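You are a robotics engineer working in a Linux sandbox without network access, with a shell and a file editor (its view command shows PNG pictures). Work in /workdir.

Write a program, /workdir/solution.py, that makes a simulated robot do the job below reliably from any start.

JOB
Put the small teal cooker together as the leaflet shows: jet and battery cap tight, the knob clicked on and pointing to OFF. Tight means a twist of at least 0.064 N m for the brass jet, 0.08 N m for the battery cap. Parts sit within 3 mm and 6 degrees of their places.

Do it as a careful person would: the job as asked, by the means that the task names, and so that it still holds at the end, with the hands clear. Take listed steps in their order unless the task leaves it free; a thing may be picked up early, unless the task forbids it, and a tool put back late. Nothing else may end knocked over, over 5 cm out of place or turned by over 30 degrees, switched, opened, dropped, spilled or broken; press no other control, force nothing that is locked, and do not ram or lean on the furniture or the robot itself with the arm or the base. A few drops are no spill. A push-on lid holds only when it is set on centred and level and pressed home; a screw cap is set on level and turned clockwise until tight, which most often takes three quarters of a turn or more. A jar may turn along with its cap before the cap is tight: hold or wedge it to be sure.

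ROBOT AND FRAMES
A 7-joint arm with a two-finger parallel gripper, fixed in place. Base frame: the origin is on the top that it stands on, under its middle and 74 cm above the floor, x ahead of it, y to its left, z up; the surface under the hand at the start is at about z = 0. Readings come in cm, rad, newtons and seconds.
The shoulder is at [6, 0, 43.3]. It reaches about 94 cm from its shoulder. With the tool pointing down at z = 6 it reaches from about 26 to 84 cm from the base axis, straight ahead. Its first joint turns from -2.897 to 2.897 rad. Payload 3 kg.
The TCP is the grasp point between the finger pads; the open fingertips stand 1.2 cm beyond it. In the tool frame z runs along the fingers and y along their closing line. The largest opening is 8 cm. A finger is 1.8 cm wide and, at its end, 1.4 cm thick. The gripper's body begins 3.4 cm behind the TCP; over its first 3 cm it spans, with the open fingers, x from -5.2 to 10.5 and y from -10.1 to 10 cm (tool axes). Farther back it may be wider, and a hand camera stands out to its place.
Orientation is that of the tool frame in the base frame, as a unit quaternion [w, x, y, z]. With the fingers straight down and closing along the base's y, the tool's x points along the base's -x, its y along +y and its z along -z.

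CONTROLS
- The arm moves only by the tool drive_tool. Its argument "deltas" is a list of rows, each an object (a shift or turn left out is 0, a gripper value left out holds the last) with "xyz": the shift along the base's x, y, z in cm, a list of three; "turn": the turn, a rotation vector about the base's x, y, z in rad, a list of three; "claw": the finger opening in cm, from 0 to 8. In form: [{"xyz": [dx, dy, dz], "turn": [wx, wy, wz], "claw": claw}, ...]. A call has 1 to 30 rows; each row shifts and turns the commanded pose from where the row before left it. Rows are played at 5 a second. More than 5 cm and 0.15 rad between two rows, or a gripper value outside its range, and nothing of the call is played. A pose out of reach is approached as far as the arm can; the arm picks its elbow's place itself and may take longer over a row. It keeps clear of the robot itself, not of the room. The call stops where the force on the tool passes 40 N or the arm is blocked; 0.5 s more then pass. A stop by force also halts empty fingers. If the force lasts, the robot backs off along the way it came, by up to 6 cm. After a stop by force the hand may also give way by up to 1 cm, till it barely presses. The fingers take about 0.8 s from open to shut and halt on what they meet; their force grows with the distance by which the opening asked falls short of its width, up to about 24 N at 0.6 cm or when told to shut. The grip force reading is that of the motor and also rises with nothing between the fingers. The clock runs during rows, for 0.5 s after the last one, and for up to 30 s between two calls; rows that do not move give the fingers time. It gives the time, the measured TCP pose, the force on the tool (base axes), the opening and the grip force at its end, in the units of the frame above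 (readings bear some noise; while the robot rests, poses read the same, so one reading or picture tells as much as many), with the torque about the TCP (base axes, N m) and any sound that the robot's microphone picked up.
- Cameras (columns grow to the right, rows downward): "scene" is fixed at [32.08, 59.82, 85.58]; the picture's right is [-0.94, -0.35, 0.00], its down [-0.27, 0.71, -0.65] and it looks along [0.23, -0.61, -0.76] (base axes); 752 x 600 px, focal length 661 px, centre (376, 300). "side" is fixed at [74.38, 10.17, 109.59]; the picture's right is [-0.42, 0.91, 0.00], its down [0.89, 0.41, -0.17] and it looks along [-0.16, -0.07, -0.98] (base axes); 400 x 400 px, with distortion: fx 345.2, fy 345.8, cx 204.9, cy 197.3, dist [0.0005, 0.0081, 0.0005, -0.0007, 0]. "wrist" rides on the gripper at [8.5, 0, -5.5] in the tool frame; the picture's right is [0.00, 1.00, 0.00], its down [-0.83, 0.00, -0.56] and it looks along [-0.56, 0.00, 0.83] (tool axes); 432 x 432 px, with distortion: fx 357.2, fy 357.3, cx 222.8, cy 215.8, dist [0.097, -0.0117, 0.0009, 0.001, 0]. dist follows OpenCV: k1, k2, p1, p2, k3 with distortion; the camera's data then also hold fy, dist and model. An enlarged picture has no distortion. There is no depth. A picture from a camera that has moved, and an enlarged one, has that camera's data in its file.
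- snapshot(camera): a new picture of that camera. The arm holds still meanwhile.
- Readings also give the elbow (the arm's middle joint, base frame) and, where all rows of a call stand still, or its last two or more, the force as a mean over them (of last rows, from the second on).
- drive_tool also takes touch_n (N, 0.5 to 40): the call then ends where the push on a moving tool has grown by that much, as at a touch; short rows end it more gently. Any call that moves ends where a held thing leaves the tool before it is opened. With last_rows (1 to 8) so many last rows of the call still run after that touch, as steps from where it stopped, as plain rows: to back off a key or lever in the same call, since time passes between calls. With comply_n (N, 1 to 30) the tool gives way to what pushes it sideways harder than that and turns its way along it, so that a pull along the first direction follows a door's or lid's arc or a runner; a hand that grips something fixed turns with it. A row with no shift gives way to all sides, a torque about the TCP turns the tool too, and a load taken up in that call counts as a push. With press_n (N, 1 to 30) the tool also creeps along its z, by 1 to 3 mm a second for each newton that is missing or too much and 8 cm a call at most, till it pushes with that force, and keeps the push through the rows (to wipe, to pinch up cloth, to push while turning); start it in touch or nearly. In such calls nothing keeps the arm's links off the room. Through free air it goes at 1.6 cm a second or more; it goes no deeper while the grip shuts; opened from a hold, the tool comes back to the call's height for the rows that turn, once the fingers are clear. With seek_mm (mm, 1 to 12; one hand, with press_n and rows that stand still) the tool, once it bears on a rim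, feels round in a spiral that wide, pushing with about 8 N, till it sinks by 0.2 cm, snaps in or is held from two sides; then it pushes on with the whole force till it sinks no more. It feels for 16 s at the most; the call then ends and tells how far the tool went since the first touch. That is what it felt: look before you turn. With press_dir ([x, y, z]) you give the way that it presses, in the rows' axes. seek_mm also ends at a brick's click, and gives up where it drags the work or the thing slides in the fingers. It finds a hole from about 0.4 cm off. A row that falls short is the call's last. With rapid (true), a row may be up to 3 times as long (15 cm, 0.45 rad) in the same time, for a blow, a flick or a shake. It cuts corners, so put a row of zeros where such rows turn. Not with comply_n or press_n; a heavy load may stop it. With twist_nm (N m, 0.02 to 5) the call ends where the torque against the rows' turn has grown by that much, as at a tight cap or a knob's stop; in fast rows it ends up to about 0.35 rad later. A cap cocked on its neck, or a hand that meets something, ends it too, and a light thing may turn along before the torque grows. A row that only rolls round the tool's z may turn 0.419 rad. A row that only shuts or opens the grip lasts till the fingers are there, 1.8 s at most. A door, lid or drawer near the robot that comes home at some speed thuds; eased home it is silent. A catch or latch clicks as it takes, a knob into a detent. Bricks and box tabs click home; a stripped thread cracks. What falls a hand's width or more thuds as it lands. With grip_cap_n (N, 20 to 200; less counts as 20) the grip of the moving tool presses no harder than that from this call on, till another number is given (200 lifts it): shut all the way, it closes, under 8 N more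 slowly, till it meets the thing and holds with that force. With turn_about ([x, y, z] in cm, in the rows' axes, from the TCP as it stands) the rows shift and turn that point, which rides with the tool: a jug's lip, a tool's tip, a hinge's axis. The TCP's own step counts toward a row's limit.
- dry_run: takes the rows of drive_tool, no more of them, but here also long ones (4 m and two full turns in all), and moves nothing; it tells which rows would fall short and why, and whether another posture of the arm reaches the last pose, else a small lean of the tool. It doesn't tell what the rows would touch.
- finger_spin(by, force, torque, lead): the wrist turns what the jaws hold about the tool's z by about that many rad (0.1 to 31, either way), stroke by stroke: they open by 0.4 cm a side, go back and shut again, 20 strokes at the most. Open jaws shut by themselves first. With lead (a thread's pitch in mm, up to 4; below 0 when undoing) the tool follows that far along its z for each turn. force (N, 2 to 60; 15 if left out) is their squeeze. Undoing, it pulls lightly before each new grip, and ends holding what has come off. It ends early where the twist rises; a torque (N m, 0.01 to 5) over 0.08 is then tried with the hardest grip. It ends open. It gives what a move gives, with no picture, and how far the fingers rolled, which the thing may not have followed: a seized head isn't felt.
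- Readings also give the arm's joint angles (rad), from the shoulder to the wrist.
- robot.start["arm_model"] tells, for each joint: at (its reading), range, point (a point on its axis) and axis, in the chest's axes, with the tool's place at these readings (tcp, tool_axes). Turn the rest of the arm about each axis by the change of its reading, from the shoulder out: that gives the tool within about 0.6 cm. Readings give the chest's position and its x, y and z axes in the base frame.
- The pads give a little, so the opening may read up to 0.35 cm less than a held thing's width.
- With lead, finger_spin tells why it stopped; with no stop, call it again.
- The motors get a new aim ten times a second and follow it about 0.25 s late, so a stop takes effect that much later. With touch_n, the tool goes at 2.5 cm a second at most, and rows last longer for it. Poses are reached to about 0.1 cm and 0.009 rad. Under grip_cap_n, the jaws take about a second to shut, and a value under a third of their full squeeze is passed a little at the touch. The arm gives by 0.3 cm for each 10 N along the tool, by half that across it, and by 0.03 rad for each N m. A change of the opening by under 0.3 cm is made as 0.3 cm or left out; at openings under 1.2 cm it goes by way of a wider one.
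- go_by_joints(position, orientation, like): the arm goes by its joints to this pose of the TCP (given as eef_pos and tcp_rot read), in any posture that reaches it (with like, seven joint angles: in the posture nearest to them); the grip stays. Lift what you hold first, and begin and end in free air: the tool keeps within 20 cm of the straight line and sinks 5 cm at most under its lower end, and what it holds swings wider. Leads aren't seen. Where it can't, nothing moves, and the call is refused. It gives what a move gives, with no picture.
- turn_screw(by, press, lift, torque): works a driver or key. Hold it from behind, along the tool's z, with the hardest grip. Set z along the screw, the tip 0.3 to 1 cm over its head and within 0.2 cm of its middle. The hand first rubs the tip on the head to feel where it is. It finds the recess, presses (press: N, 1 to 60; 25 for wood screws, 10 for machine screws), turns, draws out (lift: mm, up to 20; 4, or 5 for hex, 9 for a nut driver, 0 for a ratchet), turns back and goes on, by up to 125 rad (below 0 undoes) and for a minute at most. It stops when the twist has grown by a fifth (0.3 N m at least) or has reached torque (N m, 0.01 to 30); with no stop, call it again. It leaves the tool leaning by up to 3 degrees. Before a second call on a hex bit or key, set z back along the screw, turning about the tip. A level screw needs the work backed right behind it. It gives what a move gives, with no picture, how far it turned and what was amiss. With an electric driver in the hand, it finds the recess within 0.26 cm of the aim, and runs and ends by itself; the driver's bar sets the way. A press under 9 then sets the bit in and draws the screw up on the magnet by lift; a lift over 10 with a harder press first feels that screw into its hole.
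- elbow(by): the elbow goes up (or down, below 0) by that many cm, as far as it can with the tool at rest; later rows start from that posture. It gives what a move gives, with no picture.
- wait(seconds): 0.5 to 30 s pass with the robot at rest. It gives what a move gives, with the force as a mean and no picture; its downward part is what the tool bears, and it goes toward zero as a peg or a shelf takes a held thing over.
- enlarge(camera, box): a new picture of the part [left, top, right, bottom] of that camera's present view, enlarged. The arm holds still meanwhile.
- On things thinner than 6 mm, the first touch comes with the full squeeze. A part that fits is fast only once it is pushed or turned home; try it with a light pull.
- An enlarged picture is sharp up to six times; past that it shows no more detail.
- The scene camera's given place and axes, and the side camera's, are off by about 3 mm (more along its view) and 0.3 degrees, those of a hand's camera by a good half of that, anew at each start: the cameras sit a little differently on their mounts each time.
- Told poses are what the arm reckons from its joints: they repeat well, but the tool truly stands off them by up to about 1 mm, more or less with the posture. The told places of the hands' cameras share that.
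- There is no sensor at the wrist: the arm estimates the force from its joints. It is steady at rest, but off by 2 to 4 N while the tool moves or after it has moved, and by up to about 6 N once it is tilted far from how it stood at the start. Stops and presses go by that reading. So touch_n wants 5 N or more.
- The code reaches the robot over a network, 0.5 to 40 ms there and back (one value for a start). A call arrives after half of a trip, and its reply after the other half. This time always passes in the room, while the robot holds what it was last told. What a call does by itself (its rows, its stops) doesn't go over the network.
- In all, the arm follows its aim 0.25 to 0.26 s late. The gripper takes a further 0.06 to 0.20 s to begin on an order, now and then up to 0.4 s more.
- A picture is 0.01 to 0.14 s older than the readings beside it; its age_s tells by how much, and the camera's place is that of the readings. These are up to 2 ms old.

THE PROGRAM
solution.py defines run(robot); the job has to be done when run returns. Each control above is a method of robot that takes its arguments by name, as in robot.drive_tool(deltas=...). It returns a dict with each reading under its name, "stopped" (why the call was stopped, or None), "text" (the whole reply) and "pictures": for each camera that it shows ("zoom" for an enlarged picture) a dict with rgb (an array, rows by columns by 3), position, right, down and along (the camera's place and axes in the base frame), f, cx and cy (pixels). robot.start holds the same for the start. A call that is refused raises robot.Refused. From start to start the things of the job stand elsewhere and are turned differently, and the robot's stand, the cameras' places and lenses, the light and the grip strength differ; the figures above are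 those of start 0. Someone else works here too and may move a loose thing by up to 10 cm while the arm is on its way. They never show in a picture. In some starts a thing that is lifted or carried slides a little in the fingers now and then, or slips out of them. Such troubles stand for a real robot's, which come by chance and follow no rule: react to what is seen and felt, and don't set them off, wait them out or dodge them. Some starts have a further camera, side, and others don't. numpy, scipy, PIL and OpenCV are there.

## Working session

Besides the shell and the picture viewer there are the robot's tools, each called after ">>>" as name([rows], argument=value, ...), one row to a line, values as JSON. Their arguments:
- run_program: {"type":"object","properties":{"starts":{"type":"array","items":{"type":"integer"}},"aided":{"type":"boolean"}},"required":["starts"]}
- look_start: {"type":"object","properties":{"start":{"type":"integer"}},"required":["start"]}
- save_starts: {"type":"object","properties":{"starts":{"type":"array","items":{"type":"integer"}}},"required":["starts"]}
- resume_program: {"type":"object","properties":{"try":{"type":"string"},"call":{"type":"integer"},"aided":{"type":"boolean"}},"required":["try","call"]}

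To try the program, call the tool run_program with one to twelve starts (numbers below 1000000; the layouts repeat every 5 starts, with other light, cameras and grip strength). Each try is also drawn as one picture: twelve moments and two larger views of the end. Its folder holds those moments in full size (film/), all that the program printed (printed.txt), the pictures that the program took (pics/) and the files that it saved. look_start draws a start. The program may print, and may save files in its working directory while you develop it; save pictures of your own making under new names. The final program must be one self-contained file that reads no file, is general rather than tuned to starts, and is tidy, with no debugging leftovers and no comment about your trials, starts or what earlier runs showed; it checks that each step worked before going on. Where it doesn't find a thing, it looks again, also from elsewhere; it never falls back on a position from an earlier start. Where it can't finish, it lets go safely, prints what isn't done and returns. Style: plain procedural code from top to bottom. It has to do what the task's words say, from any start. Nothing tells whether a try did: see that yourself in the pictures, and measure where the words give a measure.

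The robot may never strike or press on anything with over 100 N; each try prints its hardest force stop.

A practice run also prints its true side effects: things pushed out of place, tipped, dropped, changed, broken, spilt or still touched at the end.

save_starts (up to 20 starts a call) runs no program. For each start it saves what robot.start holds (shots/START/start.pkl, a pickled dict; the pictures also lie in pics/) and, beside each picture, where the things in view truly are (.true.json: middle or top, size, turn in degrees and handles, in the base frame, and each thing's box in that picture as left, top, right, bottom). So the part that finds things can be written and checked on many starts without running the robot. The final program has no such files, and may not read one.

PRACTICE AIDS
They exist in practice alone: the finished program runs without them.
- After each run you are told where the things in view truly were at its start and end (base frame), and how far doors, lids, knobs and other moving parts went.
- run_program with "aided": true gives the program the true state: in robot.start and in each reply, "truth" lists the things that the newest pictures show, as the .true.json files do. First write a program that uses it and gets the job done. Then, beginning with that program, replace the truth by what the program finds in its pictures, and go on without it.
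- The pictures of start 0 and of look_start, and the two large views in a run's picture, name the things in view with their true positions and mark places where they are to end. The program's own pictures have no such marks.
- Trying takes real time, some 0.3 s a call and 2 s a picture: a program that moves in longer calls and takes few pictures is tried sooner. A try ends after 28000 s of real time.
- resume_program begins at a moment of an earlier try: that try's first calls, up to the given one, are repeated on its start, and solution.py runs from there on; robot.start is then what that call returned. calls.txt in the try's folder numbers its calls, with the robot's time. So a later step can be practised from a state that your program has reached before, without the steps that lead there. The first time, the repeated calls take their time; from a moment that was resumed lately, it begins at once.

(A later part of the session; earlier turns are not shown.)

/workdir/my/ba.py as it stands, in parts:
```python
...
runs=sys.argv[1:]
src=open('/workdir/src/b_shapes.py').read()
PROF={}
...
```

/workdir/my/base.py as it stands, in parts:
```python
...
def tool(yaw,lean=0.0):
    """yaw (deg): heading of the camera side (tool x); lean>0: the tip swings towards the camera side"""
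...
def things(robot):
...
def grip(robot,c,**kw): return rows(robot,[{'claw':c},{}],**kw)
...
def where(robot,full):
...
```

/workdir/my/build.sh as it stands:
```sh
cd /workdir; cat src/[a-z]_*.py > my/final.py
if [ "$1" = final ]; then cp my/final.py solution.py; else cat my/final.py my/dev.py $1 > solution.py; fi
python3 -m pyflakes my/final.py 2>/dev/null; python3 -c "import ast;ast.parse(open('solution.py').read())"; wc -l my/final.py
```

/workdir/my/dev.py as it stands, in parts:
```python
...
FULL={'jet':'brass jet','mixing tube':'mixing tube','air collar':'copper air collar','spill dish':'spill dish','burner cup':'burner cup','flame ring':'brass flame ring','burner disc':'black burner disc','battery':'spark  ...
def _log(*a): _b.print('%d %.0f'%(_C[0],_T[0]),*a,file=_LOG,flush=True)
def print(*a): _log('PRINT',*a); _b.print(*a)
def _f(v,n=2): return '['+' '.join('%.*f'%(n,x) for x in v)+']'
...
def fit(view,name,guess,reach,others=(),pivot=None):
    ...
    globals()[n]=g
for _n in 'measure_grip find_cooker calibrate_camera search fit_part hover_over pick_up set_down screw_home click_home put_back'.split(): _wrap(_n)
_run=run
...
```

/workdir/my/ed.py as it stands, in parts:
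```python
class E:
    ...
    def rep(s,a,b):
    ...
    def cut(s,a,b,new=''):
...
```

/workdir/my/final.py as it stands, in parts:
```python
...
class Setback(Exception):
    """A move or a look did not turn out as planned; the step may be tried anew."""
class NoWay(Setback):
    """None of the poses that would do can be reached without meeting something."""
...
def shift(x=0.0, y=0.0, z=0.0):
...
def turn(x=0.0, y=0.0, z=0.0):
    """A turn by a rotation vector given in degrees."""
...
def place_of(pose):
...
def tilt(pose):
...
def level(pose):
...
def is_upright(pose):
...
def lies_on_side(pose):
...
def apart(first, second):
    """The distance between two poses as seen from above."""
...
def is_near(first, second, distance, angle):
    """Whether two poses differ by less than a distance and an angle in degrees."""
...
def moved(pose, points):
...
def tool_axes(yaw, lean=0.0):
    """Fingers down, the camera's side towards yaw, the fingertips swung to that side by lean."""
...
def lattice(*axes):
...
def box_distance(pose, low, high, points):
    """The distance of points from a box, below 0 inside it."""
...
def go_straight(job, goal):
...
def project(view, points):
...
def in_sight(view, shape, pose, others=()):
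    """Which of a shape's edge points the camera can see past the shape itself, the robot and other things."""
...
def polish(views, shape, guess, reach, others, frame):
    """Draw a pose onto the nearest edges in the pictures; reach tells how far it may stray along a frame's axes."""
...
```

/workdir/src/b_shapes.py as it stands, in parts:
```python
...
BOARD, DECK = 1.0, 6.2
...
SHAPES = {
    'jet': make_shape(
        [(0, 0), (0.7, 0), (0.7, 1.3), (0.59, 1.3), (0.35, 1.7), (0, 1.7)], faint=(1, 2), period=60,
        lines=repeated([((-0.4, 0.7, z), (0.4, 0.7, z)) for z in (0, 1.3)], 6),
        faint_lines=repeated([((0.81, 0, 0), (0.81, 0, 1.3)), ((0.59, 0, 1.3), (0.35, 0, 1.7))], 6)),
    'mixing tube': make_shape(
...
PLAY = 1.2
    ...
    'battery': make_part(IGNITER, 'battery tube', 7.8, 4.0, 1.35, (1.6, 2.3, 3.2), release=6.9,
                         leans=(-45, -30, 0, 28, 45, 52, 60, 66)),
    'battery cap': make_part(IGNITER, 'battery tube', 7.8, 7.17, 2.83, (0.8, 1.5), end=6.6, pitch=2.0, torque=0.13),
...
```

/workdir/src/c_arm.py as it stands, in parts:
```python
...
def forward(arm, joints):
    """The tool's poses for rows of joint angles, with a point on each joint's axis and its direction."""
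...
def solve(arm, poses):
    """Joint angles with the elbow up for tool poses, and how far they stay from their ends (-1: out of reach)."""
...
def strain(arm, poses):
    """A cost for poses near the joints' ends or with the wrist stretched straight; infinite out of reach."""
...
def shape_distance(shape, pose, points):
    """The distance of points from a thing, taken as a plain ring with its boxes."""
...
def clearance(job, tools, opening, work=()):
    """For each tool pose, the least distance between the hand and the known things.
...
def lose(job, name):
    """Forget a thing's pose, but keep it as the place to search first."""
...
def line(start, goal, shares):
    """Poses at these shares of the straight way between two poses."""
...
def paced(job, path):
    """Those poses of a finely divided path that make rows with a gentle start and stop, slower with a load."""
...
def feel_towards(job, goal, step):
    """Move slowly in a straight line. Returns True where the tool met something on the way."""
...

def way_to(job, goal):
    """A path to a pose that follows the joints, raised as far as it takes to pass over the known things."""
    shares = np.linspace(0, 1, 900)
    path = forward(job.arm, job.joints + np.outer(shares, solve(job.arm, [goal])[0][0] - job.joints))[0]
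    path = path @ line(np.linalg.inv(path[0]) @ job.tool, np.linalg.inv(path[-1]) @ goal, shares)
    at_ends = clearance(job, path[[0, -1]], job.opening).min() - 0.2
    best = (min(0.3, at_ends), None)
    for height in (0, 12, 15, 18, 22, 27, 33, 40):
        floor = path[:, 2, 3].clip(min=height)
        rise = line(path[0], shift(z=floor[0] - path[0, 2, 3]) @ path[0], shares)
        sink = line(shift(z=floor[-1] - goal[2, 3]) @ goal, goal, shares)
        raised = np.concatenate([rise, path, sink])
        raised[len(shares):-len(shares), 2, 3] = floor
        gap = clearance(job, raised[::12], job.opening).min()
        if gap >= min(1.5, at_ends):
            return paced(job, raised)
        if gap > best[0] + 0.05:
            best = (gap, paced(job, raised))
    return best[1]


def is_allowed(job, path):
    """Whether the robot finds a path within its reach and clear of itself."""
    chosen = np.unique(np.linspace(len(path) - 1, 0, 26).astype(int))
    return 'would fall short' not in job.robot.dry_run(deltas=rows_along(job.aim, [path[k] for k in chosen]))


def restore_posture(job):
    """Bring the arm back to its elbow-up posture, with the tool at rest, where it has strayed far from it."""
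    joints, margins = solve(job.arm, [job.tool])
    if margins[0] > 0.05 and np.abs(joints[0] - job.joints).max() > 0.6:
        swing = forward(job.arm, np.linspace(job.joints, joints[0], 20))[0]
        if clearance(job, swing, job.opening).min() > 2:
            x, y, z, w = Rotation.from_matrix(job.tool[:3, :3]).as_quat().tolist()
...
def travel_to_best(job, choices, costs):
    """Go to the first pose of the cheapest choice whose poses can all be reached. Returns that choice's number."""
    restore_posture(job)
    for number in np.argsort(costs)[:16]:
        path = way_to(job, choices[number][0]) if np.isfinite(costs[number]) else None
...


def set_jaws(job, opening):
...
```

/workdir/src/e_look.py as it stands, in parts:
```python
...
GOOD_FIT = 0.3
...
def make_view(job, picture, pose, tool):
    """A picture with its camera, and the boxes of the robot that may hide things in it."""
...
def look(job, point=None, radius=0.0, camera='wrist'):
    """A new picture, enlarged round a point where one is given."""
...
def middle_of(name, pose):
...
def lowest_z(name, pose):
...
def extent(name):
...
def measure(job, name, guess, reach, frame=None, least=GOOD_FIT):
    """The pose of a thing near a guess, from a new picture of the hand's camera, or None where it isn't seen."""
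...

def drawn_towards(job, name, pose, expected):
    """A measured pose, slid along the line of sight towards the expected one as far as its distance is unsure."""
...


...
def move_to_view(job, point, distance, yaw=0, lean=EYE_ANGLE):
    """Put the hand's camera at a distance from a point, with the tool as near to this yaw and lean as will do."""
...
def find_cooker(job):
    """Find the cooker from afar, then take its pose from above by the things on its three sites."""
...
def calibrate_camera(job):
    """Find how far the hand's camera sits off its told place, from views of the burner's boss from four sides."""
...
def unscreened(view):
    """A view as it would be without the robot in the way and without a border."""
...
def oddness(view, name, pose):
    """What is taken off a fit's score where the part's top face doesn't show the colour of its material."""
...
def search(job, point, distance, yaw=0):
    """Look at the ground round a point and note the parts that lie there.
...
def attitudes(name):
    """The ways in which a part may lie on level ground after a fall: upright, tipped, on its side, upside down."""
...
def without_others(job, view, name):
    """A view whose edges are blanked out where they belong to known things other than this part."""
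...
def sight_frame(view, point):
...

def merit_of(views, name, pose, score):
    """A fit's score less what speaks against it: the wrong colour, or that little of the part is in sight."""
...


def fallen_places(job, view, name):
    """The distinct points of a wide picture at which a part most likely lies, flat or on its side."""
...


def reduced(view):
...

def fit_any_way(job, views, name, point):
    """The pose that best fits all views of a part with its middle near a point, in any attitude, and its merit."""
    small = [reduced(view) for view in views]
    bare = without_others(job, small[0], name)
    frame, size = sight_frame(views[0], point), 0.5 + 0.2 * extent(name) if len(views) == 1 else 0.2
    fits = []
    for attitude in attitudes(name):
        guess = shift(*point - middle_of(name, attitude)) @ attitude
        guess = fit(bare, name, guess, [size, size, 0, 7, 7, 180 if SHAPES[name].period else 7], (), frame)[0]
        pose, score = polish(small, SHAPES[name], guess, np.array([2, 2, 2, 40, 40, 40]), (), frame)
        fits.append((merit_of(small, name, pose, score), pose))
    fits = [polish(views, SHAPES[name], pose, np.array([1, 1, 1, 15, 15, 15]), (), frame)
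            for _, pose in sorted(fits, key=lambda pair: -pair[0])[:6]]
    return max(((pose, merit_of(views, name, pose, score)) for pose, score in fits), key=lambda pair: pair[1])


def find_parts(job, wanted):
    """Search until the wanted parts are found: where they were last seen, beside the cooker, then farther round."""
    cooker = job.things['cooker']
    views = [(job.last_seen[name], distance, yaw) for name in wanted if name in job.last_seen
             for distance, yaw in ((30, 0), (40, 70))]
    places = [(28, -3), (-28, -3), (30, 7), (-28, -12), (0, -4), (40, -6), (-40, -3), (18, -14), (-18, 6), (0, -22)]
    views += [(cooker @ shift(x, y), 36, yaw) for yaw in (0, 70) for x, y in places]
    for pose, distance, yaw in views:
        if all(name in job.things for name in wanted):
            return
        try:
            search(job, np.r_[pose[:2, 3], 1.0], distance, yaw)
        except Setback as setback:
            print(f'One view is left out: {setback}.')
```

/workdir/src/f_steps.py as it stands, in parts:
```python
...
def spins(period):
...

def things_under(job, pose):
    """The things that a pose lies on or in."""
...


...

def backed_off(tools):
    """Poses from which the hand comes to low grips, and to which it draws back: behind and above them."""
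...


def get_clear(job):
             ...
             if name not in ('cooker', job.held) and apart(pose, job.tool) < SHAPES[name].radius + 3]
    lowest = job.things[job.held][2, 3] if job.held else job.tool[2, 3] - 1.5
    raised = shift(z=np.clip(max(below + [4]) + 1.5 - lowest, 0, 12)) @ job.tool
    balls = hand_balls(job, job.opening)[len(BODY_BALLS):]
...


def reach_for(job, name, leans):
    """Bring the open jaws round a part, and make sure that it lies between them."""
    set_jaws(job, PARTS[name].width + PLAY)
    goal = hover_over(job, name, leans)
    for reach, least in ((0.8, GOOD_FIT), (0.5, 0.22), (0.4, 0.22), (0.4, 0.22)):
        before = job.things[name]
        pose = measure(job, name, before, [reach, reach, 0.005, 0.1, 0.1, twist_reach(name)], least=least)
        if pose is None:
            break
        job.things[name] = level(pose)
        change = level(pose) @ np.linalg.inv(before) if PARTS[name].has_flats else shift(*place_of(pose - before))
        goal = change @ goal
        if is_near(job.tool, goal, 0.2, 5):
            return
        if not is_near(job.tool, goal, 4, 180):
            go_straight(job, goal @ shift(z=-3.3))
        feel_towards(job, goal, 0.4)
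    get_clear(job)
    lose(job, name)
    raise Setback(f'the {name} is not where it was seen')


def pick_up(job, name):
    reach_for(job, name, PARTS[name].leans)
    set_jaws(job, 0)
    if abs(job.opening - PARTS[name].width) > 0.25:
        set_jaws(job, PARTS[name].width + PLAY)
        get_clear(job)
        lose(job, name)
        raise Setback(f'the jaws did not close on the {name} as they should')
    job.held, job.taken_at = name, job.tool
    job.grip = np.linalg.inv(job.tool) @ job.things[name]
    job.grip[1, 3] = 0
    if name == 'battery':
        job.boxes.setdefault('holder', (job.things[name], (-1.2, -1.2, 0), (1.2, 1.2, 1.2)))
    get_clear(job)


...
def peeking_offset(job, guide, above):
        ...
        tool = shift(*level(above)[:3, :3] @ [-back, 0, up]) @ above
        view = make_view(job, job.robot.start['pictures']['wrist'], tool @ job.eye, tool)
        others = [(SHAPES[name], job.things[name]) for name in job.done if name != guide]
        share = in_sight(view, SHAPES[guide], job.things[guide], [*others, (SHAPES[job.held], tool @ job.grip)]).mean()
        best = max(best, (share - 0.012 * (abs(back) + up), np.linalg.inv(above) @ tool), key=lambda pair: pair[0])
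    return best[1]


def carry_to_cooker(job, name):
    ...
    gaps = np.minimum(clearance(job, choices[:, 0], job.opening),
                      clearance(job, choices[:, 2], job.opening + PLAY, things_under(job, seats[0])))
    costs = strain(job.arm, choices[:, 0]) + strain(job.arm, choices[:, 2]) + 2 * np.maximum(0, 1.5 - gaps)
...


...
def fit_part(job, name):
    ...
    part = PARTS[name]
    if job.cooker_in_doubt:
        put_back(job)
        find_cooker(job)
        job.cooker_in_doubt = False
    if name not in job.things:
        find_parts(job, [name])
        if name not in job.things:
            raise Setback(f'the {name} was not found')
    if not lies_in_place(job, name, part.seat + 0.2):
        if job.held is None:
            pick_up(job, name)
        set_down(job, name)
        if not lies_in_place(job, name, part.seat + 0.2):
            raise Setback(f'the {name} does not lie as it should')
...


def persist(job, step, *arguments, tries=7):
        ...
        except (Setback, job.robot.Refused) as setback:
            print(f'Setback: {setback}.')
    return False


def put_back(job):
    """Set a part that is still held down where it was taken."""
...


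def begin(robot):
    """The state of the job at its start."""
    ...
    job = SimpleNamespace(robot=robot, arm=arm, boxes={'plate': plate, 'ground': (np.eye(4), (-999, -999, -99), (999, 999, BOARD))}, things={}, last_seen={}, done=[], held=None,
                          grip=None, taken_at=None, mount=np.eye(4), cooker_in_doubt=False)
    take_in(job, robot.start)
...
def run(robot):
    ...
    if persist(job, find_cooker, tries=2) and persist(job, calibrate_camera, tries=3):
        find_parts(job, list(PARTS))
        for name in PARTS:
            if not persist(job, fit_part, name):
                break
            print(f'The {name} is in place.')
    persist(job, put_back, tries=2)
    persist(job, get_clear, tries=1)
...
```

View /workdir/my/m.png

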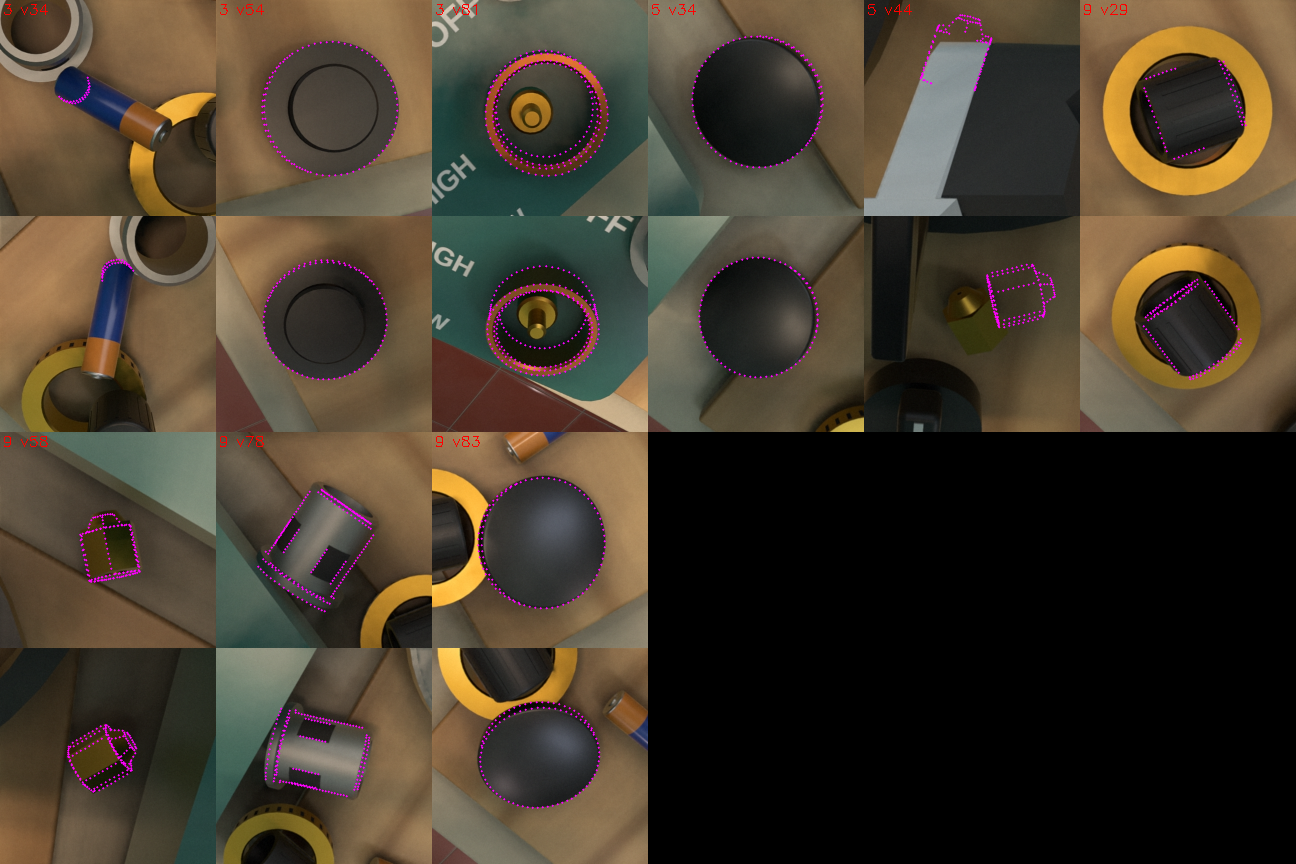

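```bash
cd /workdir && cat > my/e.py <<'E'
from ed import E
e=E('e_look.py')
e.cut('def merit_of','def fallen_places','''def judged(views, name, pose, score):
    """A fit with its merit, the score less what speaks against it, and its weight, which grows with its edges."""
    shape, shares, cells = SHAPES[name], [], 0
    for view in views:
        seen = in_sight(view, shape, pose)
        shares.append(seen.sum() / max(in_sight(unscreened(view), shape, pose).sum(), 1))
        cells += len(np.unique(project(view, moved(pose, shape.points[seen])) // (view.size / 36), axis=0))
    merit = score * min(1, 1.25 * np.mean(shares)) - np.mean([oddness(view, name, pose) for view in views])
    return SimpleNamespace(pose=pose, merit=merit, weight=(merit - 0.15) * np.sqrt(cells), views=views)


''')
e.cut('def fit_any_way','def find_parts','''def fit_any_way(job, views, name, point):
    """The best fit to all views of a part with its middle near a point, in any attitude."""
    shape, small = SHAPES[name], [reduced(view) for view in views]
    bare = without_others(job, small[0], name)
    frame, size = sight_frame(views[0], point), 0.5 + 0.2 * extent(name) if len(views) == 1 else 0.2
    fits = []
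    for attitude in attitudes(name):
        guess = shift(*point - middle_of(name, attitude)) @ attitude
        guess = fit(bare, name, guess, [size, size, 0, 7, 7, 180 if shape.period else 7], (), frame)[0]
        fits.append(judged(small, name, *polish(small, shape, guess, np.array([2, 2, 2, 40, 40, 40]), (), frame)))
    fits = [judged(views, name, *polish(views, shape, rough.pose, np.array([1, 1, 1, 15, 15, 15]), (), frame))
            for rough in sorted(fits, key=lambda entry: -entry.weight)[:6]]
    return max(fits, key=lambda entry: entry.weight)


def examine(job, view, name):
    """Find how a part lies that was dropped or pushed, at whatever height and in whatever attitude.

    The likeliest places in a wide view are enlarged, and the best of them are looked at from two more sides.
    """
    points = [middle_of(name, job.things.get(name, job.last_seen[name]))]
    points += [] if name in job.things else fallen_places(job, view, name)
    fits = [fit_any_way(job, [look(job, point, 1.1 * extent(name) + 1.5)], name, point) for point in points]
    for first in sorted((entry for entry in fits if entry.merit > GOOD_FIT), key=lambda entry: -entry.weight)[:2]:
        middle, views, placed = middle_of(name, first.pose), list(first.views), []
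        for yaw in (70, -70):
            move_to_view(job, middle, 13 + 2 * extent(name), yaw, 0)
            views.append(look(job, middle, 1.1 * extent(name) + 2))
            placed.append(fit(reduced(views[-1]), name, first.pose, [0.2, 0.2, 3, 7, 7, 7], (), sight_frame(views[0], middle)))
        best = max((fit_any_way(job, views, name, middle_of(name, pose)) for pose, _ in placed), key=lambda entry: entry.weight)
        if best.merit > GOOD_FIT:
            job.things[name] = best.pose
            return


''')
e.rep('''            search(job, np.r_[pose[:2, 3], 1.0], distance, yaw)
''','''            missing = [name for name in wanted if name in job.last_seen and name not in job.things]
            view = search(job, np.r_[pose[:2, 3], BOARD], distance, yaw)
            for name in missing:
                examine(job, view, name)
''')
e.rep('''def drawn_towards''','''def expected_view(job, tool):
    """The view of the hand's camera from a tool pose, without a picture of its own."""
    return make_view(job, job.robot.start['pictures']['wrist'], tool @ job.eye, tool)


def drawn_towards''')

c=E('c_arm.py')
c.cut('def way_to','def is_allowed','''def way_to(job, goal):
    """A path to a pose, raised where and as far as it takes to pass over the known things.

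    It follows the joints, but takes a held part along the straight line where the arm can.
    """
    shares = np.linspace(0, 1, 900)
    path = forward(job.arm, job.joints + np.outer(shares, solve(job.arm, [goal])[0][0] - job.joints))[0]
    path = path @ line(np.linalg.inv(path[0]) @ job.tool, np.linalg.inv(path[-1]) @ goal, shares)
    if job.held:
        straight = path.copy()
        straight[:, :3, 3] = line(job.tool, goal, shares)[:, :3, 3]
        if solve(job.arm, straight[45::90])[1].min() > 0.12 and clearance(job, shift(z=25) @ straight[::45], 8).min() > 2:
            path = straight
    at_ends = clearance(job, path[[0, -1]], job.opening).min() - 0.2
    gone = np.r_[0, np.cumsum(np.linalg.norm(np.diff(path[:, :3, 3], axis=0), axis=1))]
    blocked = gone[::12][clearance(job, path[::12], job.opening) < min(1.5, at_ends)]
    beyond = np.maximum(blocked.min(initial=999) - gone, gone - blocked.max(initial=-999))
    best = (min(0.3, at_ends), None)
    for height in (0, 10, 12, 14, 16, 19, 23, 28, 34, 40):
        floor = np.maximum(path[:, 2, 3], height - (beyond - 3).clip(min=0))
        rise = line(path[0], shift(z=floor[0] - path[0, 2, 3]) @ path[0], shares)
        sink = line(shift(z=floor[-1] - goal[2, 3]) @ goal, goal, shares)
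        raised = np.concatenate([rise, path, sink])
        raised[len(shares):-len(shares), 2, 3] = floor
        gap = clearance(job, raised[::12], job.opening).min()
        if gap >= min(1.5, at_ends):
            return paced(job, raised)
        if gap > best[0] + 0.05:
            best = (gap, paced(job, raised))
    return best[1]


''')
c.rep("np.argsort(costs)[:16]","np.argsort(costs)[:30]")

f=E('f_steps.py')
f.cut('def things_under','def backed_off','''def things_under(job, name, pose):
    """The things that a part at a pose lies on, in or against."""
    points = moved(pose, SHAPES[name].points[::5])
    names = [other for other, place in job.things.items()
             if apart(place, pose) < 1 or shape_distance(SHAPES[other], place, points).min() < -0.2]
    return names + ['ground'] + [other for other, box in job.boxes.items() if other in ('cooker', 'holder')
                                 and box_distance(*box, place_of(pose)[None])[0] < 0.3]


def fingertip_height(tools, opening):
    """The height of the fingertips' lowest corner."""
    return moved(tools, lattice([-0.9, 0.9], [-opening / 2 - 1.2, opening / 2 + 1.2], [1.2]))[..., 2].min(-1)


def hover_over(job, name, leans):
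    """Go to a pose just short of the best grip on a part. Returns the tool's pose for that grip.

    A part that doesn't stand upright is taken at any lean, with the fingertips kept above its lowest point.
    """
    part, pose, period = PARTS[name], job.things[name], SHAPES[name].period
    options = [(spin @ grip_on(name, lean, tips), 0.03 * abs(lean) + (lean < 0) + 3 * (tips - part.tips[0]))
               for spin in spins(period * (part.has_flats and not lies_on_side(pose))) for tips in part.tips
               for lean in (leans if is_upright(pose) else range(-160, 161, 8))]
    grips, costs = map(np.array, zip(*options))
    tools = pose @ grips
    rises = (lowest_z(name, pose) + 0.1 - fingertip_height(tools, job.opening)).clip(min=0)
    tools[:, 2, 3] += rises
    is_usable = (rises < 1) & (tilt(tools) > 110) & (np.abs(tools[:, 2, 1]) < 0.45)
    grips, tools, costs = grips[is_usable], tools[is_usable], (costs + rises + 6 * np.abs(tools[:, 2, 1]))[is_usable]
    if not is_usable.any():
        raise NoWay(f'the {name} offers no grip')
    choices = np.stack([backed_off(tools), tools, shift(z=1.5) @ tools], 1)
    gaps = np.min([clearance(job, choices[:, k], job.opening, things_under(job, name, pose)) for k in range(3)], 0)
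    costs += strain(job.arm, tools) + strain(job.arm, choices[:, 0]) + 2 * np.maximum(0, 1.5 - gaps)
    if period == 360:
        costs += strain(job.arm, seat_of(job, name) @ grips).clip(max=20)
    return tools[travel_to_best(job, choices, np.where(gaps > 0, costs, np.inf))]


''')
f.rep("    lowest = job.things[job.held][2, 3] if job.held else job.tool[2, 3] - 1.5\n","    lowest = lowest_z(job.held, job.things[job.held]) if job.held else job.tool[2, 3] - 1.5\n")
f.cut('def reach_for','def pick_up','''def reach_for(job, name, leans):
    """Bring the open jaws round a part, and make sure that it lies between them."""
    stands = is_upright(job.things[name])
    if stands:
        job.things[name] = level(job.things[name])
    set_jaws(job, PARTS[name].width + PLAY)
    goal, touches = hover_over(job, name, leans), 0
    for reach, least in ((0.8, GOOD_FIT if stands else 0.22), (0.5, 0.22), (0.4, 0.22), (0.4, 0.22), (0.4, 0.22)):
        before = job.things[name]
        if in_sight(expected_view(job, job.tool), SHAPES[name], before).sum() > 40:
            pose = measure(job, name, before, [reach, reach, 0.005, 0.1, 0.1, twist_reach(name) * stands],
                           shift(*place_of(before)), least)
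            if pose is None:
                break
            job.things[name] = level(pose) if stands else pose
        is_turned = PARTS[name].has_flats and stands
        goal = (job.things[name] @ np.linalg.inv(before) if is_turned else shift(*place_of(job.things[name] - before))) @ goal
        if is_near(job.tool, goal, 0.2, 5):
            return
        if is_near(job.tool, goal, 4, 180) or not feel_towards(job, goal @ shift(z=-3.3), 0.5):
            touches += feel_towards(job, goal, 0.4)
        if touches == 2 and is_near(job.tool, goal, 0.8, 5):
            goal = shift(z=job.tool[2, 3] + 0.1 - goal[2, 3]) @ goal
    get_clear(job)
    lose(job, name)
    raise Setback(f'the {name} is not where it was seen')


''')
f.rep("    job.held, job.taken_at = name, job.tool\n    job.grip = np.linalg.inv(job.tool) @ job.things[name]\n    job.grip[1, 3] = 0\n    if name == 'battery':\n        job.boxes.setdefault('holder', (job.things[name], (-1.2, -1.2, 0), (1.2, 1.2, 1.2)))\n    get_clear(job)\n",
'''    job.held, job.grip = name, np.linalg.inv(job.tool) @ job.things[name]
    job.grip = turn(x=np.degrees(np.arcsin(job.grip[1, 2])) * np.sign(job.grip[2, 2])) @ job.grip
    job.grip[1, 3] = 0
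    if name == 'battery':
        job.boxes.setdefault('holder', (job.things[name], (-1.2, -1.2, 0), (1.2, 1.2, 1.2)))
    get_clear(job)


def lean_of_grip(job):
    """The tool's lean against the held part's axis, in degrees."""
    return np.degrees(np.arctan2(job.grip[0, 2], -job.grip[2, 2]))


def free_spots(job, name, shunned):
    """The places on the boards, between those where the parts first lay, that suit a part best."""
    spots = np.array([(first + second) / 2 for first in job.homes for second in job.homes
                      if np.linalg.norm(first - second) < 25 and tuple(first) <= tuple(second)])
    gaps = [shape_distance(SHAPES[other], pose, spots + [0, 0, 0.5]) for other, pose in job.things.items()
            if other not in (name, 'cooker')] + [box_distance(*job.boxes[box], spots) for box in {'cooker', 'holder'} & set(job.boxes)]
    costs = np.maximum(0, 5 + SHAPES[name].radius - np.min(gaps, 0)) + 0.03 * np.linalg.norm(spots - place_of(job.tool), axis=1)
    costs += np.maximum(0, 22 - np.linalg.norm((spots - job.arm.points[0])[:, :2], axis=1))
    if shunned is not None:
        costs += np.maximum(0, 15 - np.linalg.norm(spots - place_of(shunned), axis=1))
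    return spots[np.argsort(costs)[:5]]


def put_down(job, shunned=None):
    """Set a held part down on a free spot: upright, or on its side where the grip allows no more."""
    if job.held is None:
        return
    name = job.held
    axes = np.array([tool_axes(yaw, lean) for yaw, lean in lattice(np.arange(0, 360, 30), np.arange(-48, 67, 3))])
    errors = np.abs(tilt(axes @ job.grip) - 90 * (abs(lean_of_grip(job)) > 95))
    axes, errors = axes[errors < 25], errors[errors < 25]
    axes[:, :2, 3] = -moved(axes @ job.grip, np.array([[0, 0, SHAPES[name].height / 2]]))[:, 0, :2]
    axes[:, 2, 3] = -np.minimum(lowest_z(name, axes @ job.grip), fingertip_height(axes, job.opening + PLAY))
    spots = free_spots(job, name, shunned)
    tools = np.concatenate([shift(*spot) @ axes for spot in spots])
    gaps = clearance(job, tools, job.opening + PLAY, ['ground'])
    costs = strain(job.arm, tools) + np.add.outer(0.2 * np.arange(len(spots)), 0.25 * errors).ravel() + 2 * np.maximum(0, 1.5 - gaps)
    goal = tools[travel_to_best(job, np.stack([shift(z=3) @ tools, tools], 1), np.where(gaps > 0.2, costs, np.inf))]
    feel_towards(job, shift(z=0.6) @ goal, 0.4)
    feel_towards(job, shift(z=-0.1) @ goal, 0.13)
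    job.held = None
    set_jaws(job, PARTS[name].width + PLAY)
    get_clear(job)
    if not is_upright(job.things[name]) or job.things[name][2, 3] > BOARD + 0.2:
        lose(job, name)


def locate(job, name):
    if name not in job.things:
        find_parts(job, [name])
        if name not in job.things:
            raise Setback(f'the {name} was not found')


def make_room(job, name):
    """Move the nearest loose part that can be taken away from a part that the hand cannot get at."""
    pose = job.things[name]
    gaps = {other: shape_distance(SHAPES[other], job.things[other], middle_of(name, pose)[None])[0]
            for other in PARTS if other in job.things and other not in (name, *job.done)}
    for other in sorted((other for other in gaps if gaps[other] < 11), key=gaps.get):
        try:
            pick_up(job, other)
        except NoWay:
            continue
        put_down(job, pose)
        return
    lose(job, name)
    raise NoWay(f'the hand cannot get at the {name}')


def fetch(job, name):
    """Get a part into the fingers in a grip that it can be fitted with; stand it up or make room as needed."""
    leans = PARTS[name].leans
    for _ in range(5):
        locate(job, name)
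        try:
            pick_up(job, name)
        except NoWay:
            make_room(job, name)
            continue
        if min(leans) - 5 < lean_of_grip(job) < max(leans) + 5:
            return
        put_down(job)
    raise Setback(f'no good grip on the {name} was found')
''')
f.rep("""        view = make_view(job, job.robot.start['pictures']['wrist'], tool @ job.eye, tool)
        others = [(SHAPES[name], job.things[name]) for name in job.done if name != guide]
        share = in_sight(view, SHAPES[guide], job.things[guide], [*others, (SHAPES[job.held], tool @ job.grip)]).mean()
""","""        others = [(SHAPES[name], job.things[name]) for name in job.done if name != guide] + [(SHAPES[job.held], tool @ job.grip)]
        share = in_sight(expected_view(job, tool), SHAPES[guide], job.things[guide], others).mean()
""")
f.rep("things_under(job, seats[0])","things_under(job, name, seats[0])")
f.rep("""    if job.cooker_in_doubt:
        put_back(job)
        find_cooker(job)
        job.cooker_in_doubt = False
    if name not in job.things:
        find_parts(job, [name])
        if name not in job.things:
            raise Setback(f'the {name} was not found')
    if not lies_in_place(job, name, part.seat + 0.2):
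        if job.held is None:
            pick_up(job, name)
        set_down(job, name)
""","""    if job.held != name or job.cooker_in_doubt or job.setbacks_in_hand > 1:
        put_down(job)
    if job.cooker_in_doubt:
        find_cooker(job)
        job.cooker_in_doubt = False
    locate(job, name)
    if not lies_in_place(job, name, part.seat + 0.2):
        if job.held is None:
            fetch(job, name)
        set_down(job, name)
""")
f.rep("""            print(f'Setback: {setback}.')
""","""            job.setbacks_in_hand = job.setbacks_in_hand + 1 if job.held else 0
            print(f'Setback: {setback}.')
""")
f.rep("    job.held, job.grip = name,","    job.setbacks_in_hand = 0\n    job.held, job.grip = name,")
f.cut('def put_back','def begin')
f.rep("grip=None, taken_at=None,","grip=None, homes=[], setbacks_in_hand=0,").rep("persist(job, put_back, tries=2)","persist(job, put_down, tries=2)")
f.rep("        find_parts(job, list(PARTS))\n","        find_parts(job, list(PARTS))\n        job.homes = [place_of(job.things[name]) for name in PARTS if name in job.things and job.things[name][2, 3] < 2]\n")
E('b_shapes.py').rep("leans=(-45, -30, 0, 28, 45, 52, 60, 66)","leans=(-45, -30, 0, 28, 52, 60, 66)")
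E
(cd my && python3 e.py); sed -i 's/click_home put_back/click_home put_down make_room examine fetch/' my/dev.py; sh my/build.sh final; grep -n "sorted(fits" src/e_look.py
```

```text
1449 my/final.py
261:        for name, pose, score, _ in sorted(fits, key=lambda entry: (least - 0.1 - entry[2]) * entry[3]):
340:            for rough in sorted(fits, key=lambda entry: -entry.weight)[:6]]
```

```bash
cd /workdir && sed -i '/job.grip = turn(x=np.degrees(np.arcsin/d' src/f_steps.py && cat > my/x8.py <<'E'

def _truth(job,name):
    t=_TRUTH.get(FULL[name]); return '%s tilt %s age %d'%(t[1]['centre'],t[1]['tilt'],_C[0]-t[0])
_ex=examine
def examine(job,view,name):
    _ex(job,view,name); _log('EXAM',name,(_f(middle_of(name,job.things[name]),1)+' tilt %.0f'%tilt(job.things[name])) if name in job.things else 'none','true',_truth(job,name))
_fp=find_parts
def _run(robot):
    job=begin(robot); find_cooker(job); calibrate_camera(job); find_parts(job,list(PARTS))
    job.homes=[place_of(job.things[name]) for name in PARTS if name in job.things]
    rng=np.random.default_rng(int(abs(job.mount[0,3])*1e6)%1000)
    names=[str(n) for n in rng.permutation(['battery cap','battery','knob','dial ring','jet','mixing tube','air collar','burner disc','flame ring','burner cup'])[:5]]
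    calls=[0]; s0=globals()['search']
    def search(*a):
        calls[0]+=1
        if calls[0]>6: raise SystemExit
        return s0(*a)
    globals()['search']=search
    for name in names:
        try:
            calls[0]=0; fetch(job,name); spot=free_spots(job,name,None)[rng.integers(5)]
            spot=spot+.3*(np.mean([h for h in job.homes if np.linalg.norm(h-spot)<25],0)-spot)
            a=rng.choice([45,65,75,-45]); T=np.array([shift(*spot+[0,0,rng.uniform(5.5,8)])@tool_axes(y,a) for y in range(0,360,20)])
            travel_to_best(job,T[:,None],np.where(clearance(job,T,8)>0,strain(job.arm,T),np.inf))
            job.held=None; t=tilt(job.things[name]); set_jaws(job,8); lose(job,name); go_straight(job,shift(z=6)@job.tool); _log('DROP',name,'at tilt %.0f'%t); calls[0]=0
            if persist(job,fetch,name,tries=3):
                measure_grip(job); _log('GOT',name,'lean %.0f'%lean_of_grip(job),'est tilt %.0f'%tilt(job.things[name]),_f(middle_of(name,job.things[name]),1),'true',_truth(job,name)); put_down(job)
            else: _log('FAIL',name,_truth(job,name))
        except (Setback,SystemExit) as e:
            _log('FAIL',name,e,_truth(job,name))
            if job.held: persist(job,put_down,tries=1); job.held=None; set_jaws(job,8)
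            persist(job,get_clear,tries=1)
_pr=print
def print(*a): _log('PRINT',*a)
E
sh my/build.sh my/x8.py
```

```text
1448 my/final.py
```

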